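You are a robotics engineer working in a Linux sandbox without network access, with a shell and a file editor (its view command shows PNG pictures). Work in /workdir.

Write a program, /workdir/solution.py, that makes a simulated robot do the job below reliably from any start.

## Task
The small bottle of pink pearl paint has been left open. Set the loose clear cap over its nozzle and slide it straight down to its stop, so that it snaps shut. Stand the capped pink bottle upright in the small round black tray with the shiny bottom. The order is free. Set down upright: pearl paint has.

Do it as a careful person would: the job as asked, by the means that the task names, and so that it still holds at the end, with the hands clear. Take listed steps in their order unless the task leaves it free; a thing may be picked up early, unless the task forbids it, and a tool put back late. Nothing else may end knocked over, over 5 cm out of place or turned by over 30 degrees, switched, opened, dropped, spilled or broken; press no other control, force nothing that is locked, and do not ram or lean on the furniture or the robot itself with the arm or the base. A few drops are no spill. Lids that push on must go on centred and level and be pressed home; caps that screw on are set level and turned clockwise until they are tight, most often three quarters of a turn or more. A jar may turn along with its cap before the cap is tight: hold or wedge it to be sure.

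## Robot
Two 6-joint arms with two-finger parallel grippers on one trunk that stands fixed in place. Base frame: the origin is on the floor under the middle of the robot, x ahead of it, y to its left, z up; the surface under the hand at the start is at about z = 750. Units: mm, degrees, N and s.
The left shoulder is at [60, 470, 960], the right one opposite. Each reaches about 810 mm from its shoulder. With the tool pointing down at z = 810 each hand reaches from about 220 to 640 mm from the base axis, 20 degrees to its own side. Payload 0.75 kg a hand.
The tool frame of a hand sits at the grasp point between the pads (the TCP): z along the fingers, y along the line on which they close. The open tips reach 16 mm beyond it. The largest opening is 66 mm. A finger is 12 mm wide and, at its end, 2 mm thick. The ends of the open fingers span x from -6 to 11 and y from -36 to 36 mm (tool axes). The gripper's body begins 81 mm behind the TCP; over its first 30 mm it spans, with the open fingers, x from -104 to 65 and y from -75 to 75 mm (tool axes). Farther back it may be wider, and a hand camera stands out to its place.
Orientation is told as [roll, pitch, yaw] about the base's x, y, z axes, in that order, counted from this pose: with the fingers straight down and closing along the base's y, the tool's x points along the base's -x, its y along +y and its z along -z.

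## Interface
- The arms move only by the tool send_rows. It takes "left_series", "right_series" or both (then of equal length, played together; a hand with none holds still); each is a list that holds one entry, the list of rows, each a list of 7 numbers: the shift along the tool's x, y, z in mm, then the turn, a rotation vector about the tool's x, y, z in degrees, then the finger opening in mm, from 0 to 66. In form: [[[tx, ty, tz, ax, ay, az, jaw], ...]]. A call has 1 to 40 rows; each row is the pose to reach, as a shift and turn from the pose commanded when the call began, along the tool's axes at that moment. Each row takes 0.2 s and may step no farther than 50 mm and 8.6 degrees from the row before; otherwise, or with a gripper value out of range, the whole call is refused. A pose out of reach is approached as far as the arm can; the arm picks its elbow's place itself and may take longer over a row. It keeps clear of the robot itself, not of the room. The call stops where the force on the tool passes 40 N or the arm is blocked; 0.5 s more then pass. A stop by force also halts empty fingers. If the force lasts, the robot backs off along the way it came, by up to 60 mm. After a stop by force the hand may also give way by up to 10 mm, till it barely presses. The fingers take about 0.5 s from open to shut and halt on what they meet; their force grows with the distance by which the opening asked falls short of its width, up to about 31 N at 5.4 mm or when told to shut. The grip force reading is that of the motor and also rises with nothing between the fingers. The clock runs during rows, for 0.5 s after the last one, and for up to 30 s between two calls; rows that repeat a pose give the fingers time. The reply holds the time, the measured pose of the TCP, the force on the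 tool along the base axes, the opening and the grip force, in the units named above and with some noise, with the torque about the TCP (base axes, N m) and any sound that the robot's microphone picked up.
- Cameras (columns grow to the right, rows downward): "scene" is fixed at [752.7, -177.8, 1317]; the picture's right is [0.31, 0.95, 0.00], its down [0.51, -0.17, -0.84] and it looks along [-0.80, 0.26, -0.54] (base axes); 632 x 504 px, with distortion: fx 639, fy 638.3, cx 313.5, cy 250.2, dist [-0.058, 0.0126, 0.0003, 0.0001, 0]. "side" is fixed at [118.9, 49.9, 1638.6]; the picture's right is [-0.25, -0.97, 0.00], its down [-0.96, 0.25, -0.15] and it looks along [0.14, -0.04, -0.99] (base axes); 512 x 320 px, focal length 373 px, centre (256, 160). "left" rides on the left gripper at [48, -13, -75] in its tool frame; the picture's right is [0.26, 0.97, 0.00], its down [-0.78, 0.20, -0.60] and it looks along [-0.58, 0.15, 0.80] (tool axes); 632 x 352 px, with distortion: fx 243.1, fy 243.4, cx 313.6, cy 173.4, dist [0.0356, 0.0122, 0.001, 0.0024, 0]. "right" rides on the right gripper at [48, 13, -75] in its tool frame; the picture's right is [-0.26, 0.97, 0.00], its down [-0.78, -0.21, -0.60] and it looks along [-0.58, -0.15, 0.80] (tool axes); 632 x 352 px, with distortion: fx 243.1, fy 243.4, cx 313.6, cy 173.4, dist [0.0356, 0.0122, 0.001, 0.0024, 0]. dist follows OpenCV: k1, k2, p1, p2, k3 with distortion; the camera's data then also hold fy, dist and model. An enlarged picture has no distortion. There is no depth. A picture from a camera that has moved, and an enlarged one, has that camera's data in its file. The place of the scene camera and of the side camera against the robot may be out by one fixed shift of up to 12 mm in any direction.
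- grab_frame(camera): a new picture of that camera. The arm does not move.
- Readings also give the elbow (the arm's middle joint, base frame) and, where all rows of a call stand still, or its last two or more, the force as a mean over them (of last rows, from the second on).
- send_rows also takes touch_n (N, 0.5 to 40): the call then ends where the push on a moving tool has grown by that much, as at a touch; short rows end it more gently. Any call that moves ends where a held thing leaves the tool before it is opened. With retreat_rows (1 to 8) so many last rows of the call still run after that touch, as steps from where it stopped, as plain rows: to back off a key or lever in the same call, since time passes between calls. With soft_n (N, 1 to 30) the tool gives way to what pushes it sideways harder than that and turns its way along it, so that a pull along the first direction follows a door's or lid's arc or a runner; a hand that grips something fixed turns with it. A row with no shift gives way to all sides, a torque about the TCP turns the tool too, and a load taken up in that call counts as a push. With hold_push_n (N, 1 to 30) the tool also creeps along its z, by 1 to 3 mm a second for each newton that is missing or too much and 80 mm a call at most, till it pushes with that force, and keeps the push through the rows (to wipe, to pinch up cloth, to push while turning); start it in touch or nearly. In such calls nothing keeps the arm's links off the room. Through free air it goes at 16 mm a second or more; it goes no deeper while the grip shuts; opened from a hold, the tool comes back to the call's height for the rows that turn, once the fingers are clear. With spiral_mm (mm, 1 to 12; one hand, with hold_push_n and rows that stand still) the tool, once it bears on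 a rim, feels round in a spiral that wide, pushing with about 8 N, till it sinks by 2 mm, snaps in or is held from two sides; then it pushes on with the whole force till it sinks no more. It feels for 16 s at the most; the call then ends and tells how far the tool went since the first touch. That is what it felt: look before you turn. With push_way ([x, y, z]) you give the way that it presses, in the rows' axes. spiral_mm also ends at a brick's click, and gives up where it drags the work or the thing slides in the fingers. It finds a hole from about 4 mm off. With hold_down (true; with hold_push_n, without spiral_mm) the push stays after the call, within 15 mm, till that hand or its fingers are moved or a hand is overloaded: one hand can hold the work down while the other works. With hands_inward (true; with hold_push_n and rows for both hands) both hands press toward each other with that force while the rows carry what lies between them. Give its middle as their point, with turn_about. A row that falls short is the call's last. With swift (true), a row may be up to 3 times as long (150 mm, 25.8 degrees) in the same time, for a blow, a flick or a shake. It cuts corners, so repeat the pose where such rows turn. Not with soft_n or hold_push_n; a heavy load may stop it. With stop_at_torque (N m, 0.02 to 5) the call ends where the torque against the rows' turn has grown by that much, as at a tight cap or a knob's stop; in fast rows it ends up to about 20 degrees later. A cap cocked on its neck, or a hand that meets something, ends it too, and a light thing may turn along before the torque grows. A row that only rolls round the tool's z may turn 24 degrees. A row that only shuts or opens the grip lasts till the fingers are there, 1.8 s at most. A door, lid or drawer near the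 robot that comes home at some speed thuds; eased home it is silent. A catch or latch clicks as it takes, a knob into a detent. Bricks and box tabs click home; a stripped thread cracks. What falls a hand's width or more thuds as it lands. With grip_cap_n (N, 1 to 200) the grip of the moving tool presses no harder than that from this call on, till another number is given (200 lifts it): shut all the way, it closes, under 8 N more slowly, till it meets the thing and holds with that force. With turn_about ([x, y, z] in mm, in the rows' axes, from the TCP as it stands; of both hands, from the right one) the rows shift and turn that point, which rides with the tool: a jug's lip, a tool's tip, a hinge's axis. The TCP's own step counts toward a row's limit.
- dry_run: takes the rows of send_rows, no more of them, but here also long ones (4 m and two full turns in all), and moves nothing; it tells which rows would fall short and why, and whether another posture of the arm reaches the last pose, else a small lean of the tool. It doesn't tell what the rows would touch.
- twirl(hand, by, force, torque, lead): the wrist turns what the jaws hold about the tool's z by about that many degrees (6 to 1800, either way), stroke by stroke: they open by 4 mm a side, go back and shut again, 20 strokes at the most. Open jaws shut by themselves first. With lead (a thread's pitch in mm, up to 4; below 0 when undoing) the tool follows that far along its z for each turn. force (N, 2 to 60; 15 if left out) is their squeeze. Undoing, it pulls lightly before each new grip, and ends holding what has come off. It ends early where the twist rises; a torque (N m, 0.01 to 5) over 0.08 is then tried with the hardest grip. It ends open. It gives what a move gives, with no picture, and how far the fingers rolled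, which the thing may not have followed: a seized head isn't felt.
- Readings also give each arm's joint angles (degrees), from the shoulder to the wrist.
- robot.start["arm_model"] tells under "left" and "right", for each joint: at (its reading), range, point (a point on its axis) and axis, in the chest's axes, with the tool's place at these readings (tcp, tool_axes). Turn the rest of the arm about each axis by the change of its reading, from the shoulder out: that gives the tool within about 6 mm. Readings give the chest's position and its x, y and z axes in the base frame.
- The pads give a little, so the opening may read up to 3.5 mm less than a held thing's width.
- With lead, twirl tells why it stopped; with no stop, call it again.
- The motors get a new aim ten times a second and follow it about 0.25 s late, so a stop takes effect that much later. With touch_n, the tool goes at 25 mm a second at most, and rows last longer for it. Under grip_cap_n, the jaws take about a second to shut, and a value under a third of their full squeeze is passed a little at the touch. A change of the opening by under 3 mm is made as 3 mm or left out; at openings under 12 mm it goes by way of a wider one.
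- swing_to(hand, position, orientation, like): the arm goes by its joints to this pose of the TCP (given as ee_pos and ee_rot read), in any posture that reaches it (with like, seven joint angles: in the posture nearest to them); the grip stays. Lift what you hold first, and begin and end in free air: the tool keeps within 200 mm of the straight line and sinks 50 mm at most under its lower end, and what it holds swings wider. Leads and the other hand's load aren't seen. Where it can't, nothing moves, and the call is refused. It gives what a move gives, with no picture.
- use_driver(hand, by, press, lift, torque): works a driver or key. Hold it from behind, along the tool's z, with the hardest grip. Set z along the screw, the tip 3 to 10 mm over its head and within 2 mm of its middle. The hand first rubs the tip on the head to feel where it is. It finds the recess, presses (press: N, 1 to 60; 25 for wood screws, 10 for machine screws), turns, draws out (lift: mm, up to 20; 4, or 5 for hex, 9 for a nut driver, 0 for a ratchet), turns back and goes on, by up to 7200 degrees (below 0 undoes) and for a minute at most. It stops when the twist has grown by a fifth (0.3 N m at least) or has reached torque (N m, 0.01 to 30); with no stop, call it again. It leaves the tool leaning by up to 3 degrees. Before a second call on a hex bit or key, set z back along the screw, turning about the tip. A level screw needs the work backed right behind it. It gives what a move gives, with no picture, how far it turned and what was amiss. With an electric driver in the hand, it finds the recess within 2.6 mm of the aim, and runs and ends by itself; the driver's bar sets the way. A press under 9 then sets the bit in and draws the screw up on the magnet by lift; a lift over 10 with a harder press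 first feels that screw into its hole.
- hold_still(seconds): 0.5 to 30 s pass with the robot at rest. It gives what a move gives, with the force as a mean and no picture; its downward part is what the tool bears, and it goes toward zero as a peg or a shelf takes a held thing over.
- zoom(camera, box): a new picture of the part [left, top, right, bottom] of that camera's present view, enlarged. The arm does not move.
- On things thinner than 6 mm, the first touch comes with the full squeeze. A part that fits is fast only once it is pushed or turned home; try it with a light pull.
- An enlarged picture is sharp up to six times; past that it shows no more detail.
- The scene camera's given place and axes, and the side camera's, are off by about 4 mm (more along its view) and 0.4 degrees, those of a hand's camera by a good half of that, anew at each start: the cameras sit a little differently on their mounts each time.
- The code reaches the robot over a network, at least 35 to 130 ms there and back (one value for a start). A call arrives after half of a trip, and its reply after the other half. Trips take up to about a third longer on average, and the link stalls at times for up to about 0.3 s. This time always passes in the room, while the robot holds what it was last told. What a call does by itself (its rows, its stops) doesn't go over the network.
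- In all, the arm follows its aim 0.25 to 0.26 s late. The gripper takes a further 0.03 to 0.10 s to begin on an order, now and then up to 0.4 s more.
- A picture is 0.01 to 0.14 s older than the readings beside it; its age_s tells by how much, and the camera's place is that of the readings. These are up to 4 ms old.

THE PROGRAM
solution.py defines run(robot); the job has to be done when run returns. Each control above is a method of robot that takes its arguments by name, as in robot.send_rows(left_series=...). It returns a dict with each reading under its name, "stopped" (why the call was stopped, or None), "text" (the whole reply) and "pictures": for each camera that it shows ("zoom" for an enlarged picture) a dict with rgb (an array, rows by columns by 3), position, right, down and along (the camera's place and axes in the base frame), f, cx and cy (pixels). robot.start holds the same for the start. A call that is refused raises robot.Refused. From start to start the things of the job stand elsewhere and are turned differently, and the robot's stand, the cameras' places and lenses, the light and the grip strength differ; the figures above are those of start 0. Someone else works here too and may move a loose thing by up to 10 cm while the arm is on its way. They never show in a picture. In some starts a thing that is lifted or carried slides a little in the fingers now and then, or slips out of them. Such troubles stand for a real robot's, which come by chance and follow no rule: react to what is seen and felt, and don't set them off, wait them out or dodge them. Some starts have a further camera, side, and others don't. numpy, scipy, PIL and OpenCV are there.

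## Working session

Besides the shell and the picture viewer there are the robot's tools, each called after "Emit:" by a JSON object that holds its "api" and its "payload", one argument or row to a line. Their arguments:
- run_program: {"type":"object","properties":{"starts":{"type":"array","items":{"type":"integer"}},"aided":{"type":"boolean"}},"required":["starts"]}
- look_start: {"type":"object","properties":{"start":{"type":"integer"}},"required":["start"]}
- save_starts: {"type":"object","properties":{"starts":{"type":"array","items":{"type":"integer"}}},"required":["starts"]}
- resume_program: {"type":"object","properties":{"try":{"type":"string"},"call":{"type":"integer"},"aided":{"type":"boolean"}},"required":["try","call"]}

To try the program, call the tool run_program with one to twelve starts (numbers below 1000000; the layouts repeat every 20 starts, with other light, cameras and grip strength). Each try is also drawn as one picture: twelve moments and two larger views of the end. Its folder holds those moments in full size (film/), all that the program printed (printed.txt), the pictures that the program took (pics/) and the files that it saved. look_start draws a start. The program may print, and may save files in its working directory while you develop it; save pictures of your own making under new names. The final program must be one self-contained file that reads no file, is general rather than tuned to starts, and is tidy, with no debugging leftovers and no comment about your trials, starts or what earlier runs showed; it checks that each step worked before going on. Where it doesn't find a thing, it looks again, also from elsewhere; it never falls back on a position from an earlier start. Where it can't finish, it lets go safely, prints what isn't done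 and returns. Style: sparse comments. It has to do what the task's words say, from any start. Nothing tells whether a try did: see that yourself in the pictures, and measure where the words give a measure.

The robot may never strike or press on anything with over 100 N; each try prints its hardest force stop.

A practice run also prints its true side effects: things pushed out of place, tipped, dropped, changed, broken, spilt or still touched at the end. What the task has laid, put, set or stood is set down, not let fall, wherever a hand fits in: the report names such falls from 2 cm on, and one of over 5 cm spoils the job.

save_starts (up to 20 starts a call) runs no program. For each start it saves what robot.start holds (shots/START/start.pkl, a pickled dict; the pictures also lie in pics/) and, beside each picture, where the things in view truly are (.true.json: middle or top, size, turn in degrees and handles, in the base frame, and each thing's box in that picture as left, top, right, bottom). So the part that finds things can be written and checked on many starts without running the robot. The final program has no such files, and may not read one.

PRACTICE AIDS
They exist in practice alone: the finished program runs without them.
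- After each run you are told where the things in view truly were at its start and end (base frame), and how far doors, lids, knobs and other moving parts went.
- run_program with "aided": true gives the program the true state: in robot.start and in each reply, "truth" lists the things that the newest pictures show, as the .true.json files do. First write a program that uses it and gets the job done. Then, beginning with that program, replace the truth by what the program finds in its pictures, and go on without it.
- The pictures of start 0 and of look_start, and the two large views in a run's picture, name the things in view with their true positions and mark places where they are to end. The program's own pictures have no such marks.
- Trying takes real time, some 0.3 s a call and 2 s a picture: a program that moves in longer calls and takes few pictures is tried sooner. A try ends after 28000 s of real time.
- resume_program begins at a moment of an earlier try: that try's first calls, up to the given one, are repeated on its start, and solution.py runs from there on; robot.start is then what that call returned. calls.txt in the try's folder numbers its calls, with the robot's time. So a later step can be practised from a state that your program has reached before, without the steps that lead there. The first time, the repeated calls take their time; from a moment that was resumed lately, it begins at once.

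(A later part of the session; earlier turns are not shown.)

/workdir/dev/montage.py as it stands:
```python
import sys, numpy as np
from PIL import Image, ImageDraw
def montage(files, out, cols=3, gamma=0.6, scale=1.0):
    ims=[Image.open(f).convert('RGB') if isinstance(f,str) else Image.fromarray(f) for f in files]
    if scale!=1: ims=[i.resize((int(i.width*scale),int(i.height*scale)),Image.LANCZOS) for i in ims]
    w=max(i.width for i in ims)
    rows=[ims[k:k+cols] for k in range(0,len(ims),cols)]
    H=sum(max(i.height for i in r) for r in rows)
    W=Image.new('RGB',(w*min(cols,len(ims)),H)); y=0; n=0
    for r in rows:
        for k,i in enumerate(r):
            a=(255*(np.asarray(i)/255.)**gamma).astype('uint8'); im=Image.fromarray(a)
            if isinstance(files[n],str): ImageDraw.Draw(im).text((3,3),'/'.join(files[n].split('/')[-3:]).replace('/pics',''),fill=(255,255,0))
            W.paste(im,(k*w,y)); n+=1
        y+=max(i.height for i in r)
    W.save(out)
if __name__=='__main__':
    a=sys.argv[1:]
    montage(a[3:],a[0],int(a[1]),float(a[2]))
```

Emit:
{"api": "run_program", "payload": {
  "starts": [65,67,69,70],
  "aided": true
}}

```text
start 65: the program ran to its end; ended at 161 s after 125 calls; force stops 0; side effects: none; picture: runs/019_start65/film.png
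truly, at the start (base frame, mm): pearl paint bottle middle [322.0, -58.0, 791.0], turned -75.0 degrees; paint tray top [319.0, 186.0, 752.0], turned -58.0 degrees; pearl paint cap middle [410.0, 250.0, 826.0], turned -90.0 degrees; paint tray middle [319.0, 186.0, 756.0], turned -58.0 degrees; pearl paint bottle middle [410.0, 250.0, 791.0], turned -90.0 degrees; pearl paint cap middle [370.0, -120.0, 760.0], turned -90.0 degrees; paper pad middle [514.0, 296.0, 752.0], turned -109.0 degrees; chiffon rosette middle [467.0, -220.0, 755.0]; left trim rosette middle [611.0, 99.0, 760.0]; chiffon rosette middle [458.0, -281.0, 755.0]; middle trim rosette middle [621.0, 63.0, 761.0]; card kit pack middle [562.0, 321.0, 756.0], turned -109.0 degrees; right trim rosette middle [633.0, 26.0, 762.0]; sunflower card middle [608.0, -49.0, 751.0], turned -92.0 degrees; sealed kraft envelope middle [609.0, -61.0, 750.0], turned -92.0 degrees; front flap middle [672.0, 84.0, 760.0], turned to -0.0 degrees (shut 0.0, open 175.0)
truly, at the end (base frame, mm): pearl paint bottle middle [319.0, 186.0, 793.0], turned -64.0 degrees; paint tray top [319.0, 186.0, 752.0], turned -58.0 degrees; pearl paint cap middle [410.0, 250.0, 826.0], turned -90.0 degrees; pearl paint cap middle [319.0, 186.0, 827.0], turned -107.0 degrees; pearl paint bottle middle [410.0, 250.0, 791.0], turned -90.0 degrees; chiffon rosette middle [458.0, -281.0, 755.0]; paint tray middle [319.0, 186.0, 756.0], turned -58.0 degrees; paper pad middle [514.0, 296.0, 752.0], turned -109.0 degrees; chiffon rosette middle [467.0, -220.0, 755.0]; chiffon ribbon middle [462.0, -548.0, 750.0], its own corners [[434.0, -436.0, 750.0], [434.0, -658.0, 751.0], [484.0, -660.0, 750.0], [484.0, -438.0, 750.0]], 100% lying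 open; punch lever middle [568.0, 475.0, 806.0], turned to -0.0 degrees (shut 0.0, open 20.0); old card front middle [555.0, -365.0, 750.0], turned -94.0 degrees; card kit pack middle [562.0, 321.0, 756.0], turned -109.0 degrees; circle punch middle [535.0, 455.0, 775.0], turned -90.0 degrees; card strip middle [505.0, 565.0, 750.0], turned -86.0 degrees; cream rosette middle [636.0, 323.0, 767.0]
truly, parts that move: front flap turns from 0 (shut) to 175 (open) degrees: -0 at the start, -0 to -0 on the way, -0 at the end; punch lever turns from 0 (shut) to 20 (open) degrees: -0 at the start, -0 to -0 on the way, -0 at the end

start 67: the program ran to its end; ended at 215 s after 173 calls; force stops 0; side effects: none; picture: runs/019_start67/film.png
truly, at the start (base frame, mm): pearl paint bottle middle [332.0, -155.0, 791.0], turned -144.0 degrees; paint tray top [402.0, 21.0, 752.0], turned -24.0 degrees; pearl paint cap middle [410.0, 200.0, 826.0], turned -90.0 degrees; paint tray middle [402.0, 21.0, 756.0], turned -24.0 degrees; pearl paint bottle middle [410.0, 200.0, 791.0], turned -90.0 degrees; pearl paint cap middle [370.0, -170.0, 760.0], turned -90.0 degrees; left trim rosette middle [611.0, 49.0, 760.0]; chiffon rosette middle [466.0, -270.0, 755.0]; middle trim rosette middle [621.0, 13.0, 761.0]; chiffon rosette middle [458.0, -331.0, 755.0]; paper pad middle [514.0, 246.0, 752.0], turned -110.0 degrees; right trim rosette middle [633.0, -25.0, 762.0]; sunflower card middle [608.0, -99.0, 751.0], turned -92.0 degrees; sealed kraft envelope middle [609.0, -111.0, 750.0], turned -92.0 degrees; front flap middle [672.0, 34.0, 760.0], turned to -0.0 degrees (shut 0.0, open 175.0); rose card middle [675.0, 28.0, 758.0], turned -74.0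 degrees
truly, at the end (base frame, mm): pearl paint bottle middle [409.0, 17.0, 793.0], turned -105.0 degrees; paint tray top [400.0, 19.0, 752.0], turned -24.0 degrees; pearl paint cap middle [410.0, 200.0, 826.0], turned -90.0 degrees; chiffon rosette middle [458.0, -331.0, 755.0]; pearl paint bottle middle [410.0, 200.0, 791.0], turned -90.0 degrees; chiffon rosette middle [466.0, -270.0, 755.0]; punch lever middle [568.0, 425.0, 806.0], turned to -0.0 degrees (shut 0.0, open 20.0); punch ram middle [565.0, 425.0, 786.0], slid to -0.0 (shut 0.0, open 16.0); paper pad middle [514.0, 246.0, 752.0], turned -110.0 degrees; card strip middle [505.0, 515.0, 750.0], turned -86.0 degrees; circle punch middle [535.0, 405.0, 775.0], turned -90.0 degrees; old card front middle [555.0, -415.0, 750.0], turned -94.0 degrees; chiffon ribbon middle [462.0, -598.0, 750.0], its own corners [[434.0, -486.0, 750.0], [434.0, -708.0, 751.0], [484.0, -711.0, 750.0], [484.0, -488.0, 750.0]], 100% lying open; card kit pack middle [562.0, 271.0, 756.0], turned -110.0 degrees; pearl paint cap middle [409.0, 17.0, 827.0], turned -154.0 degrees; coloured pencil middle [628.0, -321.0, 753.0], turned -168.0 degrees
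truly, parts that move: front flap turns from 0 (shut) to 175 (open) degrees: -0 at the start, -0 to -0 on the way, -0 at the end; punch lever turns from 0 (shut) to 20 (open) degrees: -0 at the start, -0 to -0 on the way, -0 at the end; punch ram slides from 0 (shut) to 16 (open) mm: -0 at the start, -0 to -0 on the way, -0 at the end
the tray is no longer where it was

start 69: the program ran to its end; ended at 156 s after 118 calls; force stops 0; side effects: none; picture: runs/019_start69/film.png
truly, at the start (base frame, mm): pearl paint bottle middle [360.0, -37.0, 791.0], turned -49.0 degrees; paint tray top [389.0, 102.0, 752.0], turned -54.0 degrees; pearl paint cap middle [410.0, 200.0, 826.0], turned -90.0 degrees; pearl paint bottle middle [410.0, 200.0, 791.0], turned -90.0 degrees; paint tray middle [389.0, 102.0, 756.0], turned -54.0 degrees; pearl paint cap middle [370.0, -170.0, 760.0], turned -90.0 degrees; paper pad middle [514.0, 246.0, 752.0], turned -110.0 degrees; chiffon rosette middle [466.0, -270.0, 755.0]; left trim rosette middle [611.0, 49.0, 760.0]; card kit pack middle [562.0, 271.0, 756.0], turned -110.0 degrees; chiffon rosette middle [458.0, -331.0, 755.0]; middle trim rosette middle [621.0, 13.0, 761.0]; right trim rosette middle [633.0, -25.0, 762.0]; chipboard tag middle [660.0, 176.0, 756.0], turned -90.0 degrees; cream rosette middle [636.0, 273.0, 767.0]; front flap middle [672.0, 34.0, 760.0], turned to -0.0 degrees (shut 0.0, open 175.0)
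truly, at the end (base frame, mm): pearl paint bottle middle [390.0, 100.0, 793.0], turned -39.0 degrees; paint tray top [389.0, 102.0, 752.0], turned -54.0 degrees; pearl paint cap middle [410.0, 200.0, 826.0], turned -90.0 degrees; chiffon rosette middle [458.0, -331.0, 755.0]; pearl paint bottle middle [410.0, 200.0, 791.0], turned -90.0 degrees; chiffon rosette middle [466.0, -270.0, 755.0]; punch lever middle [568.0, 425.0, 806.0], turned to -0.0 degrees (shut 0.0, open 20.0); pearl paint cap middle [390.0, 100.0, 827.0], turned -54.0 degrees; card strip middle [505.0, 515.0, 750.0], turned -86.0 degrees; circle punch middle [535.0, 405.0, 775.0], turned -90.0 degrees; paper pad middle [514.0, 246.0, 752.0], turned -110.0 degrees; old card front middle [555.0, -415.0, 750.0], turned -94.0 degrees; chiffon ribbon middle [462.0, -598.0, 750.0], its own corners [[434.0, -486.0, 750.0], [434.0, -708.0, 751.0], [484.0, -711.0, 750.0], [484.0, -488.0, 750.0]], 100% lying open; card kit pack middle [562.0, 271.0, 756.0], turned -110.0 degrees; paint tray middle [389.0, 102.0, 756.0], turned -54.0 degrees; coloured pencil middle [628.0, -321.0, 753.0], turned -168.0 degrees
truly, parts that move: front flap turns from 0 (shut) to 175 (open) degrees: -0 at the start, -0 to -0 on the way, -0 at the end; punch lever turns from 0 (shut) to 20 (open) degrees: -0 at the start, -0 to -0 on the way, -0 at the end; punch ram slides from 0 (shut) to 16 (open) mm: -0 at the start, -0 to -0 on the way, -0 at the end

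start 70: the program ran to its end; ended at 175 s after 136 calls; force stops 0; side effects: none; picture: runs/019_start70/film.png
truly, at the start (base frame, mm): pearl paint bottle middle [375.0, -5.0, 791.0], turned -109.0 degrees; paint tray top [392.0, 192.0, 752.0], turned -18.0 degrees; pearl paint cap middle [460.0, 300.0, 826.0], turned -90.0 degrees; paint tray middle [392.0, 192.0, 756.0], turned -18.0 degrees; pearl paint bottle middle [460.0, 300.0, 791.0], turned -90.0 degrees; pearl paint cap middle [420.0, -70.0, 760.0], turned -90.0 degrees; paper pad middle [564.0, 346.0, 752.0], turned -109.0 degrees; left trim rosette middle [661.0, 149.0, 760.0]; middle trim rosette middle [671.0, 113.0, 761.0]; card kit pack middle [612.0, 371.0, 756.0], turned -109.0 degrees; right trim rosette middle [683.0, 76.0, 762.0]; sunflower card middle [658.0, 1.0, 751.0], turned -92.0 degrees; sealed kraft envelope middle [659.0, -11.0, 750.0], turned -92.0 degrees; front flap middle [722.0, 134.0, 760.0], turned to -0.0 degrees (shut 0.0, open 175.0); chiffon rosette middle [517.0, -170.0, 755.0]; chipboard tag middle [710.0, 277.0, 756.0], turned -90.0 degrees
truly, at the end (base frame, mm): pearl paint bottle middle [393.0, 191.0, 793.0], turned -90.0 degrees; paint tray top [392.0, 192.0, 752.0], turned -18.0 degrees; pearl paint cap middle [460.0, 300.0, 826.0], turned -90.0 degrees; pearl paint cap middle [393.0, 191.0, 827.0], turned -138.0 degrees; pearl paint bottle middle [460.0, 300.0, 791.0], turned -90.0 degrees; paint tray middle [392.0, 192.0, 756.0], turned -18.0 degrees; chiffon ribbon middle [512.0, -498.0, 750.0], its own corners [[484.0, -386.0, 750.0], [484.0, -608.0, 751.0], [534.0, -610.0, 750.0], [534.0, -388.0, 750.0]], 100% lying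 open; chiffon rosette middle [508.0, -231.0, 755.0]; paper pad middle [564.0, 346.0, 752.0], turned -109.0 degrees; chiffon rosette middle [517.0, -170.0, 755.0]; card kit pack middle [612.0, 371.0, 756.0], turned -109.0 degrees; punch lever middle [618.0, 525.0, 806.0], turned to -0.0 degrees (shut 0.0, open 20.0); old card front middle [605.0, -315.0, 750.0], turned -94.0 degrees; circle punch middle [585.0, 505.0, 775.0], turned -90.0 degrees; crumpled paper scrap middle [569.0, -600.0, 761.0]; card strip middle [555.0, 615.0, 750.0], turned -86.0 degrees
truly, parts that move: front flap turns from 0 (shut) to 175 (open) degrees: -0 at the start, -0 to -0 on the way, -0 at the end; punch lever turns from 0 (shut) to 20 (open) degrees: -0 at the start, -0 to -0 on the way, -0 at the end
```

```bash
cd /workdir && for s in 65 69 70; do echo "== $s"; awk '/>> deliver/{f=1} f' runs/019_start$s/log.txt | grep -vE " load |identify" | awk '/>> carry/{f=1} f' | cut -c1-140; done; echo == 67;  awk '/>> carry/{f=1} f' runs/019_start67/log.txt | grep -vE " load " | cut -c1-140 | head -70
```

```text
== 65
 119.3 90 >> carry cap [322. -57. 826.] bottle [322. -58. 791.] tray [319. 186. 756.]
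 120.9 91 go l [321.2 -58.2 809.7] err [-0.4  2.5 -4.7] F [-1.1  1.9 -8.4] jaw 23.9  
 120.9 92   fit 32 pink bottle kept 0.43 0.91 foot [320.1 -57.6 771.8] axis [-0.1 -0.5 57.3]
 120.9 92   fit 33 pink bottle weigh_up 0.43 0.89 foot [319.  -57.  775.6] axis [-0.5  3.1 57.2]
 120.9 92   fit 34 pink bottle weigh_up 0.43 0.91 foot [320.1 -57.6 771.8] axis [-0.1 -0.5 57.3]
 120.9 92   fit 35 pink bottle weigh_up 0.28 0.91 foot [324.9 -62.9 760.6] axis [-5.8  8.6 56.4]
 120.9 92   fit 36 pink bottle weigh_up 0.25 0.97 foot [328.3 -74.3 748.3] axis [-10.6  21.   52.3]
 123.5 93 go l [315.4   1.1 811.7] err [-0.9  1.4  0.8] F [  9.  -18.1  -4.7] jaw 23.9  
 123.5 94   fit 37 pink bottle kept 0.41 0.91 foot [314.2   1.8 773.5] axis [-0.  -0.2 57.3]
 123.5 94   fit 38 pink bottle weigh_up 0.48 0.89 foot [313.3   2.1 776.7] axis [-0.7  3.7 57.2]
 123.5 94   fit 39 pink bottle weigh_up 0.41 0.91 foot [314.2   1.8 773.5] axis [-0.  -0.2 57.3]
 123.5 94   fit 40 pink bottle weigh_up 0.32 0.90 foot [319.   -3.1 763.2] axis [-6.3  8.7 56.3]
 123.5 94   fit 41 pink bottle weigh_up 0.25 0.77 foot [323.9  -7.3 751.6] axis [-5.1 13.1 55.5]
 126.2 95 go l [311.8  57.6 814. ] err [ 1.  -1.   1.4] F [  9.2 -14.8  -5. ] jaw 23.9  
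 126.2 96   fit 42 pink bottle kept 0.42 0.91 foot [310.5  58.2 775.8] axis [-0.   0.1 57.3]
 126.2 96   fit 43 pink bottle weigh_up 0.47 0.89 foot [309.5  58.6 779.2] axis [-0.7  3.3 57.2]
 126.2 96   fit 44 pink bottle weigh_up 0.42 0.91 foot [310.5  58.2 775.7] axis [-0.   0.1 57.3]
 126.2 96   fit 45 pink bottle weigh_up 0.26 0.91 foot [303.2  69.5 768.8] axis [ 11.  -20.2  52.5]
 126.2 96   fit 46 pink bottle weigh_up 0.26 0.74 foot [320.6  49.7 754.6] axis [-5.9 13.3 55.4]
 128.8 97 go l [307.  114.3 817. ] err [ 0.3 -1.3  2.8] F [  8.8 -12.5  -5. ] jaw 23.9  
 128.8 98   fit 47 pink bottle kept 0.42 0.91 foot [305.9 114.4 778.9] axis [-0.2  0.7 57.3]
 128.8 98   fit 48 pink bottle weigh_up 0.46 0.90 foot [305.  114.8 781.5] axis [-0.6  2.8 57.2]
 128.8 98   fit 49 pink bottle weigh_up 0.42 0.92 foot [306.  114.3 778.6] axis [-0.1  0.5 57.3]
 128.8 98   fit 50 pink bottle weigh_up 0.29 0.90 foot [311.2 109.5 767.7] axis [-6.7  8.8 56.2]
 128.8 98   fit 51 pink bottle weigh_up 0.25 0.97 foot [316.6  99.3 756.5] axis [-14.3  19.5  51.9]
 131.5 99 go l [302.8 172.  818.6] err [ 1.2 -1.5  4.2] F [  8.8 -10.1  -7.5] jaw 23.9  
 131.5 100   fit 52 pink bottle kept 0.44 0.89 foot [300.9 172.3 783.8] axis [-2.4  3.2 57.2]
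 131.5 100   fit 53 pink bottle weigh_up 0.48 0.89 foot [301.  172.  783.1] axis [-1.8  4.1 57.1]
 131.5 100   fit 54 pink bottle weigh_up 0.42 0.88 foot [305.2 168.7 771.5] axis [ 0.9  4.3 57.1]
 131.5 100   fit 55 pink bottle weigh_up 0.26 0.91 foot [308.1 167.  768.3] axis [-7.4  8.4 56.2]
 131.5 100   fit 56 pink bottle weigh_up 0.26 0.78 foot [312.  164.2 760.5] axis [-8.7 13.8 54.9]
 131.5 101 >> carry cap [302. 176. 858.] bottle [302. 175. 824.] tray [319. 186. 756.]
 133.6 102 go l [303.  172.4 818.7] err [0.2 0.4 0.1] F [ 6.1 -5.3 -3.7] jaw 23.9  
 133.6 103   fit 58 pink bottle kept 0.44 0.88 foot [301.  172.3 783.5] axis [-2.1  3.2 57.2]
 133.6 103   fit 59 pink bottle weigh_up 0.47 0.89 foot [300.8 172.3 783.8] axis [-2.   3.9 57.1]
 133.6 103   fit 60 pink bottle weigh_up 0.40 0.91 foot [302.  171.9 780.3] axis [-0.8  0.8 57.3]
 133.6 103   fit 61 pink bottle weigh_up 0.30 0.97 foot [312.4 159.6 759. ] axis [-15.4  17.9  52.2]
 133.6 103   fit 62 pink bottle weigh_up 0.31 0.97 foot [313.  159.8 757.8] axis [-15.3  17.2  52.5]
 135.6 104 go l [321.2 182.8 816. ] err [ 0.2 -0.6  1.6] F [-10.6   8.8   1.7] jaw 23.9  
 135.6 105   fit 63 pink bottle kept 0.43 0.89 foot [319.2 183.3 780.7] axis [-1.8  2.5 57.2]
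 135.6 105   fit 64 pink bottle weigh_up 0.48 0.89 foot [319.2 183.  780.4] axis [-1.3  3.3 57.2]
 135.6 105   fit 65 pink bottle weigh_up 0.40 0.91 foot [320.1 182.8 777.6] axis [-0.5  0.3 57.3]
 135.6 105   fit 66 pink bottle weigh_up 0.26 0.89 foot [325.8 178.4 766.8] axis [-7.5  8.3 56.2]
 135.6 105   fit 67 pink bottle weigh_up 0.25 0.79 foot [330.  175.4 757.9] axis [-8.5 13.1 55.1]
 135.6 106 >> set_down cap [321. 186. 856.] bottle [320. 186. 822.] tray [319. 186. 756.]
 137.8 107 go l [324.4 180.6 806.9] err [ 2.1 -1.5  2.5] F [-7.5  6.3  3.1] jaw 23.9  
 139.2 108 go l [322.5 182.7 796.3] err [0.2 0.6 0.9] F [ 2.7 -1.   6.4] jaw 23.9  
 150.8 116 >> let_go cap [321. 186. 827.] bottle [320. 186. 793.] tray [319. 186. 756.]
 155.9 119 go l [318.  186.7 834.5] err [ 1.1 -1.8  5.7] F [ 5.  -6.6 -6.9] jaw 44.0  
 157.5 120 go l [319.  186.2 891.7] err [ 1.  -0.5  3.7] F [-0.6 -0.1 -9.7] jaw 44.0  
 157.5 120 >> inspect cap [319. 186. 827.] bottle [319. 186. 793.] tray [319. 186. 756.]
 157.5 123   fit 72 cap wears_cap 0.12 0.69 foot [317.8 182.4 816.4] axis [-0.  -0.1 57.3]
 159.7 124 go l [318.6 186.3 932.3] err [-0.4  0.1  2.3] F [ 3.5 -3.5 -6.5] jaw 44.0  
== 69
 122.2 90 >> carry cap [357. -39. 826.] bottle [357. -39. 791.] tray [389. 102. 756.]
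 123.7 91 go l [355.1 -41.2 810.9] err [-0.4  1.1 -3.9] F [-0.6  1.3 -9. ] jaw 23.8  
 123.7 92   fit 25 pink bottle kept 0.46 0.92 foot [354.2 -41.  773.2] axis [ 0.2 -0.  57.3]
 123.7 92   fit 26 pink bottle weigh_up 0.46 0.92 foot [354.4 -41.1 772.4] axis [ 0.3 -0.6 57.3]
 123.7 92   fit 27 pink bottle weigh_up 0.46 0.92 foot [354.4 -41.1 772.3] axis [ 0.3 -0.6 57.3]
 123.7 92   fit 28 pink bottle weigh_up 0.32 0.91 foot [360.  -46.8 760.6] axis [-6.3  8.2 56.4]
 123.7 92   fit 29 pink bottle weigh_up 0.25 0.91 foot [365.1 -52.4 746.9] axis [-7.4 13.5 55.2]
 126.2 93 go l [368.5   4.2 810.8] err [-0.2  0.  -1. ] F [ 14.5 -22.8  -6.6] jaw 23.8  
 126.2 94   fit 30 pink bottle kept 0.44 0.92 foot [367.7   4.4 771.9] axis [ 0.3 -0.7 57.3]
 126.2 94   fit 31 pink bottle weigh_up 0.45 0.89 foot [366.7   4.8 775. ] axis [-0.5  2.5 57.2]
 126.2 94   fit 32 pink bottle weigh_up 0.44 0.92 foot [367.7   4.4 771.8] axis [ 0.3 -0.7 57.3]
 126.2 94   fit 33 pink bottle weigh_up 0.29 0.76 foot [376.9  -5.5 752. ] axis [-9.9 18.6 53.3]
 126.2 94   fit 34 pink bottle weigh_up 0.23 0.90 foot [379.1 -18.  751.8] axis [-16.7  22.8  49.8]
 128.5 95 go l [382.5  49.5 813. ] err [ 0.3 -0.1  0.7] F [  8.4 -11.   -7.5] jaw 23.8  
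 128.5 96   fit 35 pink bottle kept 0.47 0.93 foot [382.3  49.7 774.3] axis [ 0.3 -0.6 57.3]
 128.5 96   fit 36 pink bottle weigh_up 0.44 0.90 foot [381.4  49.8 776.9] axis [-0.3  2.5 57.2]
 128.5 96   fit 37 pink bottle weigh_up 0.48 0.93 foot [382.4  49.7 774.2] axis [ 0.3 -0.6 57.3]
 128.5 96   fit 38 pink bottle weigh_up 0.33 0.89 foot [386.9  45.4 766.3] axis [-8.   9.1 56. ]
 128.5 96   fit 39 pink bottle weigh_up 0.30 0.92 foot [394.9  27.  757.6] axis [-18.7  24.1  48.5]
 130.8 97 go l [395.6  94.9 815.7] err [ 0.6 -0.3  1. ] F [ 13.2 -16.6  -5.6] jaw 23.8  
 130.8 98   fit 40 pink bottle kept 0.50 0.92 foot [395.2  94.9 777. ] axis [-0.1 -0.1 57.3]
 130.8 98   fit 41 pink bottle weigh_up 0.43 0.90 foot [394.3  95.1 779.5] axis [-0.8  2.4 57.2]
 130.8 98   fit 42 pink bottle weigh_up 0.50 0.92 foot [395.2  94.9 777. ] axis [-0.1 -0.1 57.3]
 130.8 98   fit 43 pink bottle weigh_up 0.32 0.92 foot [401.8  90.6 765.6] axis [-8.4  7.1 56.2]
 130.8 98   fit 44 pink bottle weigh_up 0.31 0.83 foot [404.8  87.5 759.1] axis [-10.8  14.   54.5]
 130.8 99 >> set_down cap [397.  97. 853.] bottle [397.  97. 819.] tray [389. 102. 756.]
 132.8 100 go l [388.8  99.4 804.3] err [-0.2  0.2 -0.4] F [ 4.2 -3.5  5.6] jaw 23.8  
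 134.2 101 go l [387.5 100.9 794.5] err [-1.5  1.7 -1.2] F [-10.3  10.3   4.3] jaw 23.8  
 135.6 102 go l [389.7  98.6 797.4] err [ 0.7 -0.6  1.7] F [ 6.8 -7.  -8.4] jaw 23.8  
 137.0 103 go l [388.7 100.2 795.4] err [-0.3  1.  -0.3] F [-3.5  2.8  2.6] jaw 23.8  
 145.3 109 >> let_go cap [391. 101. 827.] bottle [390. 101. 793.] tray [389. 102. 756.]
 150.3 112 go l [386.2 102.4 834.8] err [ 0.9 -2.1  3.1] F [ 13.2 -13.9  -7.5] jaw 44.0  
 151.8 113 go l [386.6 102.2 888.2] err [ 0.4 -0.2  0.2] F [ -0.9   1.5 -10.3] jaw 44.0  
 151.8 113 >> inspect cap [390. 100. 827.] bottle [390. 100. 793.] tray [389. 102. 756.]
 151.8 116   fit 49 cap wears_cap 0.39 0.80 foot [389.   97.9 818. ] axis [-0.  -0.7 57.3]
 154.0 117 go l [386.  102.4 930.6] err [-0.6  0.2  0.6] F [-1.2  1.1 -9.7] jaw 44.0  
== 70
 137.9 101 >> carry cap [376.  -5. 826.] bottle [376.  -5. 792.] tray [392. 192. 756.]
 139.5 102 go l [377.5  -0.2 810.4] err [-0.8  0.5 -4.4] F [-0.3 -1.9 -8.9] jaw 24.0  
 139.5 103   fit 30 pink bottle kept 0.42 0.92 foot [377.    0.2 772.4] axis [ 0.4 -0.3 57.3]
 139.5 103   fit 31 pink bottle weigh_up 0.43 0.90 foot [375.9   0.5 775.5] axis [-0.   2.6 57.2]
 139.5 103   fit 32 pink bottle weigh_up 0.42 0.92 foot [377.    0.2 772.4] axis [ 0.4 -0.3 57.3]
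 139.5 103   fit 33 pink bottle weigh_up 0.32 0.91 foot [390.5 -18.8 761.2] axis [-15.7  22.4  50.4]
 139.5 103   fit 34 pink bottle weigh_up 0.30 0.96 foot [386.1 -10.4 750.9] axis [-11.9  14.7  54.1]
 142.3 104 go l [376.7  65.4 812.8] err [ 0.1 -0.3  0.9] F [ 11.1 -16.4  -5.6] jaw 24.0  
 142.3 105   fit 35 pink bottle kept 0.46 0.92 foot [376.8  65.6 774.5] axis [-0.1 -0.1 57.3]
 142.3 105   fit 36 pink bottle weigh_up 0.47 0.92 foot [376.8  65.7 774.5] axis [-0.1 -0.2 57.3]
 142.3 105   fit 37 pink bottle weigh_up 0.47 0.92 foot [376.8  65.6 774.4] axis [-0.1 -0.2 57.3]
 142.3 105   fit 38 pink bottle weigh_up 0.31 0.91 foot [383.1  60.9 761.6] axis [-6.   6.7 56.6]
 142.3 105   fit 39 pink bottle weigh_up 0.30 0.97 foot [387.2  55.6 752.5] axis [-13.7  13.3  54. ]
 145.2 106 go l [376.7 132.  816. ] err [1.3 0.4 2.4] F [ 11.3 -13.7  -6.2] jaw 24.0  
 145.2 107   fit 40 pink bottle kept 0.49 0.92 foot [377.1 132.3 777.6] axis [-0.1  0.1 57.3]
 145.2 107   fit 41 pink bottle weigh_up 0.49 0.92 foot [377.1 132.4 777.6] axis [-0.1  0.1 57.3]
 145.2 107   fit 42 pink bottle weigh_up 0.49 0.92 foot [377.1 132.3 777.6] axis [-0.1  0.1 57.3]
 145.2 107   fit 43 pink bottle weigh_up 0.37 0.91 foot [394.7 116.2 765.4] axis [-19.4  19.4  50.3]
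 145.2 107   fit 44 pink bottle weigh_up 0.28 0.99 foot [389.3 122.5 753.8] axis [-14.7  12.6  53.9]
 148.0 108 go l [374.7 196.  817.4] err [ 0.9 -1.5  3. ] F [ 10.8 -10.6  -6. ] jaw 24.0  
 148.0 109   fit 45 pink bottle kept 0.46 0.91 foot [374.2 195.9 781.7] axis [-1.3  1.7 57.3]
 148.0 109   fit 46 pink bottle weigh_up 0.47 0.90 foot [374.2 195.5 781.3] axis [-1.   2.9 57.2]
 148.0 109   fit 47 pink bottle weigh_up 0.48 0.93 foot [375.  195.7 779.2] axis [-0.3  0.1 57.3]
 148.0 109   fit 48 pink bottle weigh_up 0.42 0.88 foot [393.3 181.7 768.3] axis [-20.5  18.2  50.3]
 148.0 109   fit 49 pink bottle weigh_up 0.30 0.97 foot [388.  187.8 755.2] axis [-15.   11.1  54.2]
 148.0 114 >> carry cap [373. 192. 855.] bottle [373. 193. 821.] tray [392. 192. 756.]
 150.6 115 go l [374.3 196.5 817.3] err [-0.4  0.5 -0.1] F [-3.2  2.9 -3.9] jaw 24.0  
 150.6 116   fit 53 pink bottle kept 0.45 0.92 foot [374.2 196.5 780.3] axis [-1.   0.6 57.3]
 150.6 116   fit 54 pink bottle weigh_up 0.47 0.90 foot [373.9 196.1 781.1] axis [-1.2  3.  57.2]
 150.6 116   fit 55 pink bottle weigh_up 0.48 0.92 foot [374.7 196.4 779.1] axis [-0.3  0.  57.3]
 150.6 116   fit 56 pink bottle weigh_up 0.43 0.89 foot [391.9 182.4 770.3] axis [-21.4  18.5  49.9]
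 150.6 116   fit 57 pink bottle weigh_up 0.35 0.96 foot [386.1 188.4 758.6] axis [-16.   11.3  53.8]
 152.6 117 go l [387.4 193.3 813.3] err [-0.3  0.6  0.3] F [-10.4   8.4   3.6] jaw 24.0  
 152.6 118   fit 58 pink bottle kept 0.47 0.93 foot [386.8 193.9 775.1] axis [ 0.3 -0.6 57.3]
 152.6 118   fit 59 pink bottle weigh_up 0.47 0.90 foot [385.9 193.8 778.3] axis [-1.9  2.7 57.2]
 152.6 118   fit 60 pink bottle weigh_up 0.48 0.93 foot [386.9 193.8 774.9] axis [ 0.5 -0.8 57.3]
 152.6 118   fit 61 pink bottle weigh_up 0.31 0.91 foot [393.9 190.7 762. ] axis [-6.7  4.8 56.7]
 152.6 118   fit 62 pink bottle weigh_up 0.34 0.93 foot [397.4 188.3 756.7] axis [-15.1  10.3  54.3]
 152.6 119 >> set_down cap [386. 189. 851.] bottle [386. 190. 816.] tray [392. 192. 756.]
 154.7 120 go l [394.5 194.2 804.6] err [ 1.1 -0.4  0.4] F [-4.1  2.2  3.5] jaw 24.0  
 156.1 121 go l [394.2 194.5 795.9] err [ 0.8 -0.1  0.7] F [2.2 0.5 5.6] jaw 24.0  
 164.6 127 >> let_go cap [393. 190. 827.] bottle [393. 191. 793.] tray [392. 192. 756.]
 169.7 130 go l [387.9 198.7 833.1] err [-0.9  0.1  2. ] F [10.1 -9.9 -7.4] jaw 44.0  
 171.3 131 go l [388.2 198.5 888.7] err [ 0.3 -0.2  0.7] F [ 1.6 -1.  -9.5] jaw 44.0  
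 171.3 131 >> inspect cap [393. 191. 827.] bottle [393. 191. 793.] tray [392. 192. 756.]
 171.3 134   fit 67 cap wears_cap 0.20 0.75 foot [395.  193.8 816. ] axis [ 0.  -0.  57.3]
 173.3 135 go l [387.7 198.9 930.8] err [-0.5  0.4  0.8] F [ 0.8 -1.  -9.5] jaw 44.0  
== 67
 105.6 79 >> carry cap [ 334. -154.  826.] bottle [ 334. -154.  791.] tray [402.  21. 756.]
 107.2 80 go r [ 332.7 -150.8  813.9] err [ 0.   0.2 -0.3] F [  0.6   1.1 -11.1] jaw 24.0  
 107.2 81   fit 32 pink bottle kept 0.36 0.93 foot [ 333.  -150.9  775.8] axis [-0.   0.1 57.3]
 107.2 81   fit 33 pink bottle weigh_up 0.38 0.91 foot [ 332.1 -151.3  778.5] axis [-0.5 -2.2 57.3]
 107.2 81   fit 34 pink bottle weigh_up 0.36 0.93 foot [ 333.  -150.9  775.8] axis [-0.   0.1 57.3]
 107.2 81   fit 35 pink bottle weigh_up 0.28 0.95 foot [ 337.1 -147.9  765.3] axis [-0.7  0.7 57.3]
 107.2 81   fit 36 pink bottle weigh_up 0.35 0.88 foot [ 343.5 -142.2  754.2] axis [-10.9 -13.8  54.5]
 110.1 82 go r [354.6 -94.8 812.5] err [ 0.9 -0.6 -1.5] F [ -8.9 -13.    2.6] jaw 24.0  
 110.1 83   fit 37 pink bottle kept 0.35 0.92 foot [354.6 -94.8 773.5] axis [ 0.   0.2 57.3]
 110.1 83   fit 38 pink bottle weigh_up 0.41 0.90 foot [353.4 -95.1 777.1] axis [-1.  -3.6 57.2]
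 110.1 83   fit 39 pink bottle weigh_up 0.35 0.92 foot [354.6 -94.8 773.5] axis [ 0.   0.2 57.3]
 110.1 83   fit 40 pink bottle weigh_up 0.33 0.95 foot [359.  -91.3 761.4] axis [ 0.4  0.1 57.3]
 110.1 83   fit 41 pink bottle weigh_up 0.32 0.91 foot [365.3 -85.8 750.8] axis [-10.6 -13.9  54.6]
 112.9 84 go r [374.9 -38.8 812.9] err [-0.2 -0.9 -0.4] F [-10.9 -16.6   1.5] jaw 24.0  
 112.9 85   fit 42 pink bottle kept 0.39 0.89 foot [373.  -41.1 775.4] axis [-1.8 -1.6 57.2]
 112.9 85   fit 43 pink bottle weigh_up 0.42 0.92 foot [374.8 -39.3 768.5] axis [-0.1  0.  57.3]
 112.9 85   fit 44 pink bottle weigh_up 0.43 0.92 foot [375.  -39.2 768. ] axis [ 0.1  0.3 57.3]
 112.9 85   fit 45 pink bottle weigh_up 0.43 0.92 foot [375.  -39.2 767.9] axis [ 0.1  0.3 57.3]
 112.9 85   fit 46 pink bottle weigh_up 0.26 0.93 foot [383.1 -31.3 748.9] axis [ -9.3 -14.3  54.7]
 115.8 86 go r [395.7  16.6 811.7] err [ 0.  -2.4 -2.5] F [-14.2 -22.2   1.4] jaw 24.0  
 115.8 87   fit 47 pink bottle kept 0.40 0.89 foot [394.5  15.4 772.8] axis [-1.6 -2.7 57.2]
 115.8 87   fit 48 pink bottle weigh_up 0.41 0.90 foot [395.1  16.  770.4] axis [-1.  -1.7 57.3]
 115.8 87   fit 49 pink bottle weigh_up 0.42 0.92 foot [396.   16.6 767. ] axis [ 0.1  0.1 57.3]
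 115.8 87   fit 50 pink bottle weigh_up 0.42 0.92 foot [396.   16.6 767. ] axis [ 0.1  0.1 57.3]
 115.8 87   fit 51 pink bottle weigh_up 0.30 0.93 foot [403.4  25.3 747.9] axis [ -8.5 -14.9  54.7]
 115.8 88   fit 52 tray identify 0.31 0.50 foot [401.5  21.9 760.5] axis [-0.  -0.  57.3]
 115.8 90   fit 53 tray identify 0.13 0.62 foot [346.7 456.3 754. ] axis [ 0.2 -0.1 57.3]
 115.8 92   fit 54 tray identify 0.12 1.00 foot [575.8 131.1 747.9] axis [ 0.2  0.3 57.3]
 115.8 93   fit 55 tray identify 0.12 1.00 foot [602.6 207.1 725.1] axis [-0.1  0.1 57.3]
 115.8 93 !! deliver Setback the tray is no longer where it was
 115.8 93 >> recover cap [398.  14. 843.] bottle [398.  14. 808.] tray [402.  21. 756.]
 115.8 93 >> carry cap [398.  14. 843.] bottle [398.  14. 808.] tray [402.  21. 756.]
 119.0 94 go r [396.5  18.3 816.7] err [0.8 1.7 2.5] F [-6.  -9.5 -4.9] jaw 24.0  
 119.0 95   fit 56 pink bottle kept 0.41 0.89 foot [395.3  17.1 777. ] axis [-1.1 -2.2 57.2]
 119.0 95   fit 57 pink bottle weigh_up 0.42 0.90 foot [396.1  17.9 773.8] axis [-0.6 -1.  57.3]
 119.0 95   fit 58 pink bottle weigh_up 0.43 0.93 foot [396.7  18.3 771.7] axis [ 0.1  0.1 57.3]
 119.0 95   fit 59 pink bottle weigh_up 0.43 0.93 foot [396.7  18.3 771.6] axis [ 0.1  0.1 57.3]
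 119.0 95   fit 60 pink bottle weigh_up 0.34 0.94 foot [404.4  27.4 751.6] axis [ -8.2 -14.8  54.7]
 121.1 96 go r [387.9  27.7 810. ] err [-1.1 -1.9 -4.2] F [-10.2 -16.7   2.8] jaw 24.0  
 121.1 97   fit 61 pink bottle kept 0.45 0.90 foot [386.3  26.3 769.3] axis [-0.3 -1.2 57.3]
 121.1 97   fit 62 pink bottle weigh_up 0.41 0.90 foot [386.9  26.8 767.3] axis [-0.4 -0.8 57.3]
 121.1 97   fit 63 pink bottle weigh_up 0.42 0.92 foot [387.5  27.3 765. ] axis [ 0.3  0.5 57.3]
 121.1 97   fit 64 pink bottle weigh_up 0.42 0.92 foot [387.5  27.3 765. ] axis [ 0.4  0.5 57.3]
 121.1 97   fit 65 pink bottle weigh_up 0.31 0.94 foot [396.4  36.  743.9] axis [ -8.8 -14.5  54.7]
 121.1 97 >> set_down cap [390.  25. 841.] bottle [390.  25. 806.] tray [402.  21. 756.]
 123.1 98 go r [391.7  31.3 801.3] err [-0.1 -0.9 -3.3] F [-15.  -24.3   1.3] jaw 24.0  
 124.6 99 go r [392.8  33.8 796.6] err [1.  1.6 1. ] F [-15.4 -23.7   4.7] jaw 24.0  
 126.0 100 go r [393.1  34.3 796.6] err [1.3 2.1 1. ] F [15.8 24.5 -1.7] jaw 24.0  
 127.5 101 go r [392.1  32.9 796.9] err [0.3 0.7 1.3] F [ 8.1 10.9 -2.9] jaw 24.0  
 130.4 103 >> let_go cap [394.  31. 827.] bottle [394.  30. 793.] tray [400.  19. 756.]
 135.6 106 go r [386.6  24.9 828.5] err [-1.7 -2.7 -9.6] F [16.8 25.9 -3.8] jaw 44.2  
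 137.5 107 go r [386.3  24.9 881.3] err [-0.3  0.  -6.7] F [-1.1 -0.8 -8.8] jaw 44.2  
 138.9 108 >> let_go cap [393.  29. 827.] bottle [393.  29. 793.] tray [400.  19. 756.]
 144.2 111 go r [383.8  21.9 919. ] err [-0.1  0.6 -6.2] F [-0.6 -1.7 -9.3] jaw 64.0  
 144.2 111 >> survey cap [393.  29. 827.] bottle [393.  29. 793.] tray [400.  19. 756.]
 148.3 112 go r [ 254.3 -140.8 1003.5] err [-0.7 -0.8  3.5] F [ 9.3 13.6  1.4] jaw 64.0  
 152.2 115 go r [ 344.5 -139.9 1001. ] err [-0.5  0.1  1. ] F [-11.6 -12.8  -6.6] jaw 64.0  
 153.6 118   fit 66 tray identify 0.61 0.62 foot [391.5  20.9 757.1] axis [-0.   0.3 57.3]
 153.6 118 >> deliver cap [393.  29. 827.] bottle [393.  29. 793.] tray [400.  19. 756.]
 153.6 118 >> pick cap [393.  29. 827.] bottle [393.  29. 793.] tray [400.  19. 756.]
 163.8 120 go l [388.3  48.4 886.1] err [ 0.4  1.  -1.9] F [-11.8  16.1  -1.9] jaw 65.9  
 163.8 121   fit 67 fingers calibrate 0.83 0.50 foot [ 3.1 -0.8 -5.7] axis [ 0.1 -0.  57.3]
 163.8 123   fit 68 pink bottle identify 0.71 1.00 foot [396.5  34.9 751.3] axis [-1.7 -1.2 57.3]
 163.8 123   fit 69 pink bottle identify 0.20 1.00 foot [414.   73.5 749.3] axis [-19.2 -53.8   4.1]
 167.6 125 go l [390.6  49.9 886.4] err [ 0.1  0.7 -1.6] F [ 11.  -13.1  -3.6] jaw 44.2  
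 169.7 126 go l [389.3  40.4 830.8] err [-2.4  1.1 -0.8] F [-1.4  2.2  5.1] jaw 44.2  
 171.2 127 go l [392.   38.7 831.4] err [ 0.3 -0.6 -0.2] F [ 1.5 -1.3 -0.6] jaw 44.2  
 171.2 128   fit 70 pink bottle track 0.60 1.00 foot [393.2  31.9 751.3] axis [ 0.1 -0.3 57.3]
 173.2 129 go l [391.9  31.8 790.1] err [-1.4  0.4 -0.1] F [-11.   14.2   3.3] jaw 44.2  
 174.7 130 go l [392.6  31.4 789.4] err [-0.7  0.  -0.8] F [-11.9  14.2   3.7] jaw 44.2  
```

```bash
cd /workdir && python3 dev/montage.py pics/m.png 3 1.0 runs/019_start67/fit032.jpg runs/019_start67/fit033.jpg runs/019_start67/fit044.jpg runs/019_start67/fit052.jpg runs/019_start65/fit057.jpg runs/019_start70/fit050.jpg runs/019_start65/fit072.jpg runs/019_start69/fit049.jpg runs/019_start70/fit067.jpg; grep "tray identify" runs/019_start{65,69,70}/log.txt | cut -c1-130
```

```text
runs/019_start65/log.txt:  14.4 13   fit 6 tray identify 0.76 0.38 foot [334.9 198.6 744.7] axis [-0.1  0.1 57.3]
runs/019_start65/log.txt:  26.4 22   fit 8 tray identify 0.73 1.00 foot [300.  174.7 742.3] axis [ 0.3  0.1 57.3]
runs/019_start65/log.txt: 131.5 101   fit 57 tray identify 0.71 0.62 foot [319.3 184.5 747.8] axis [-0.5 -0.2 57.3]
runs/019_start65/log.txt: 135.6 106   fit 68 tray identify 0.75 0.50 foot [320.6 183.2 746.8] axis [-0.3 -0.1 57.3]
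runs/019_start65/log.txt: 157.5 122   fit 71 tray identify 0.79 0.62 foot [317.3 182.8 748.3] axis [ 0.1  0.2 57.3]
runs/019_start69/log.txt:  13.7 13   fit 6 tray identify 0.72 0.50 foot [395.1  95.  758. ] axis [-0.1  0.3 57.3]
runs/019_start69/log.txt: 130.8 99   fit 45 tray identify 0.74 0.50 foot [388.5  99.2 749.1] axis [-0.1 -0.1 57.3]
runs/019_start69/log.txt: 151.8 115   fit 48 tray identify 0.69 0.62 foot [387.   96.9 744.4] axis [ 0.   0.1 57.3]
runs/019_start70/log.txt:  13.7 13   fit 6 tray identify 0.78 0.75 foot [374.1 197.9 747.8] axis [ 0.3  0.2 57.3]
runs/019_start70/log.txt: 148.0 110   fit 50 tray identify 0.26 0.62 foot [385.8 199.  749.8] axis [-0.   0.  57.3]
runs/019_start70/log.txt: 148.0 113   fit 51 tray identify 0.18 1.00 foot [539.  191.1 736.8] axis [ 0.3 -0.1 57.3]
runs/019_start70/log.txt: 148.0 114   fit 52 tray identify 0.60 1.00 foot [387.  193.1 752.9] axis [ 0.2  0.1 57.3]
runs/019_start70/log.txt: 152.6 119   fit 63 tray identify 0.75 0.50 foot [393.  194.7 749.3] axis [ 0.3  0.1 57.3]
runs/019_start70/log.txt: 171.3 133   fit 66 tray identify 0.76 0.75 foot [393.3 195.3 748.9] axis [ 0.  -0.1 57.3]
```

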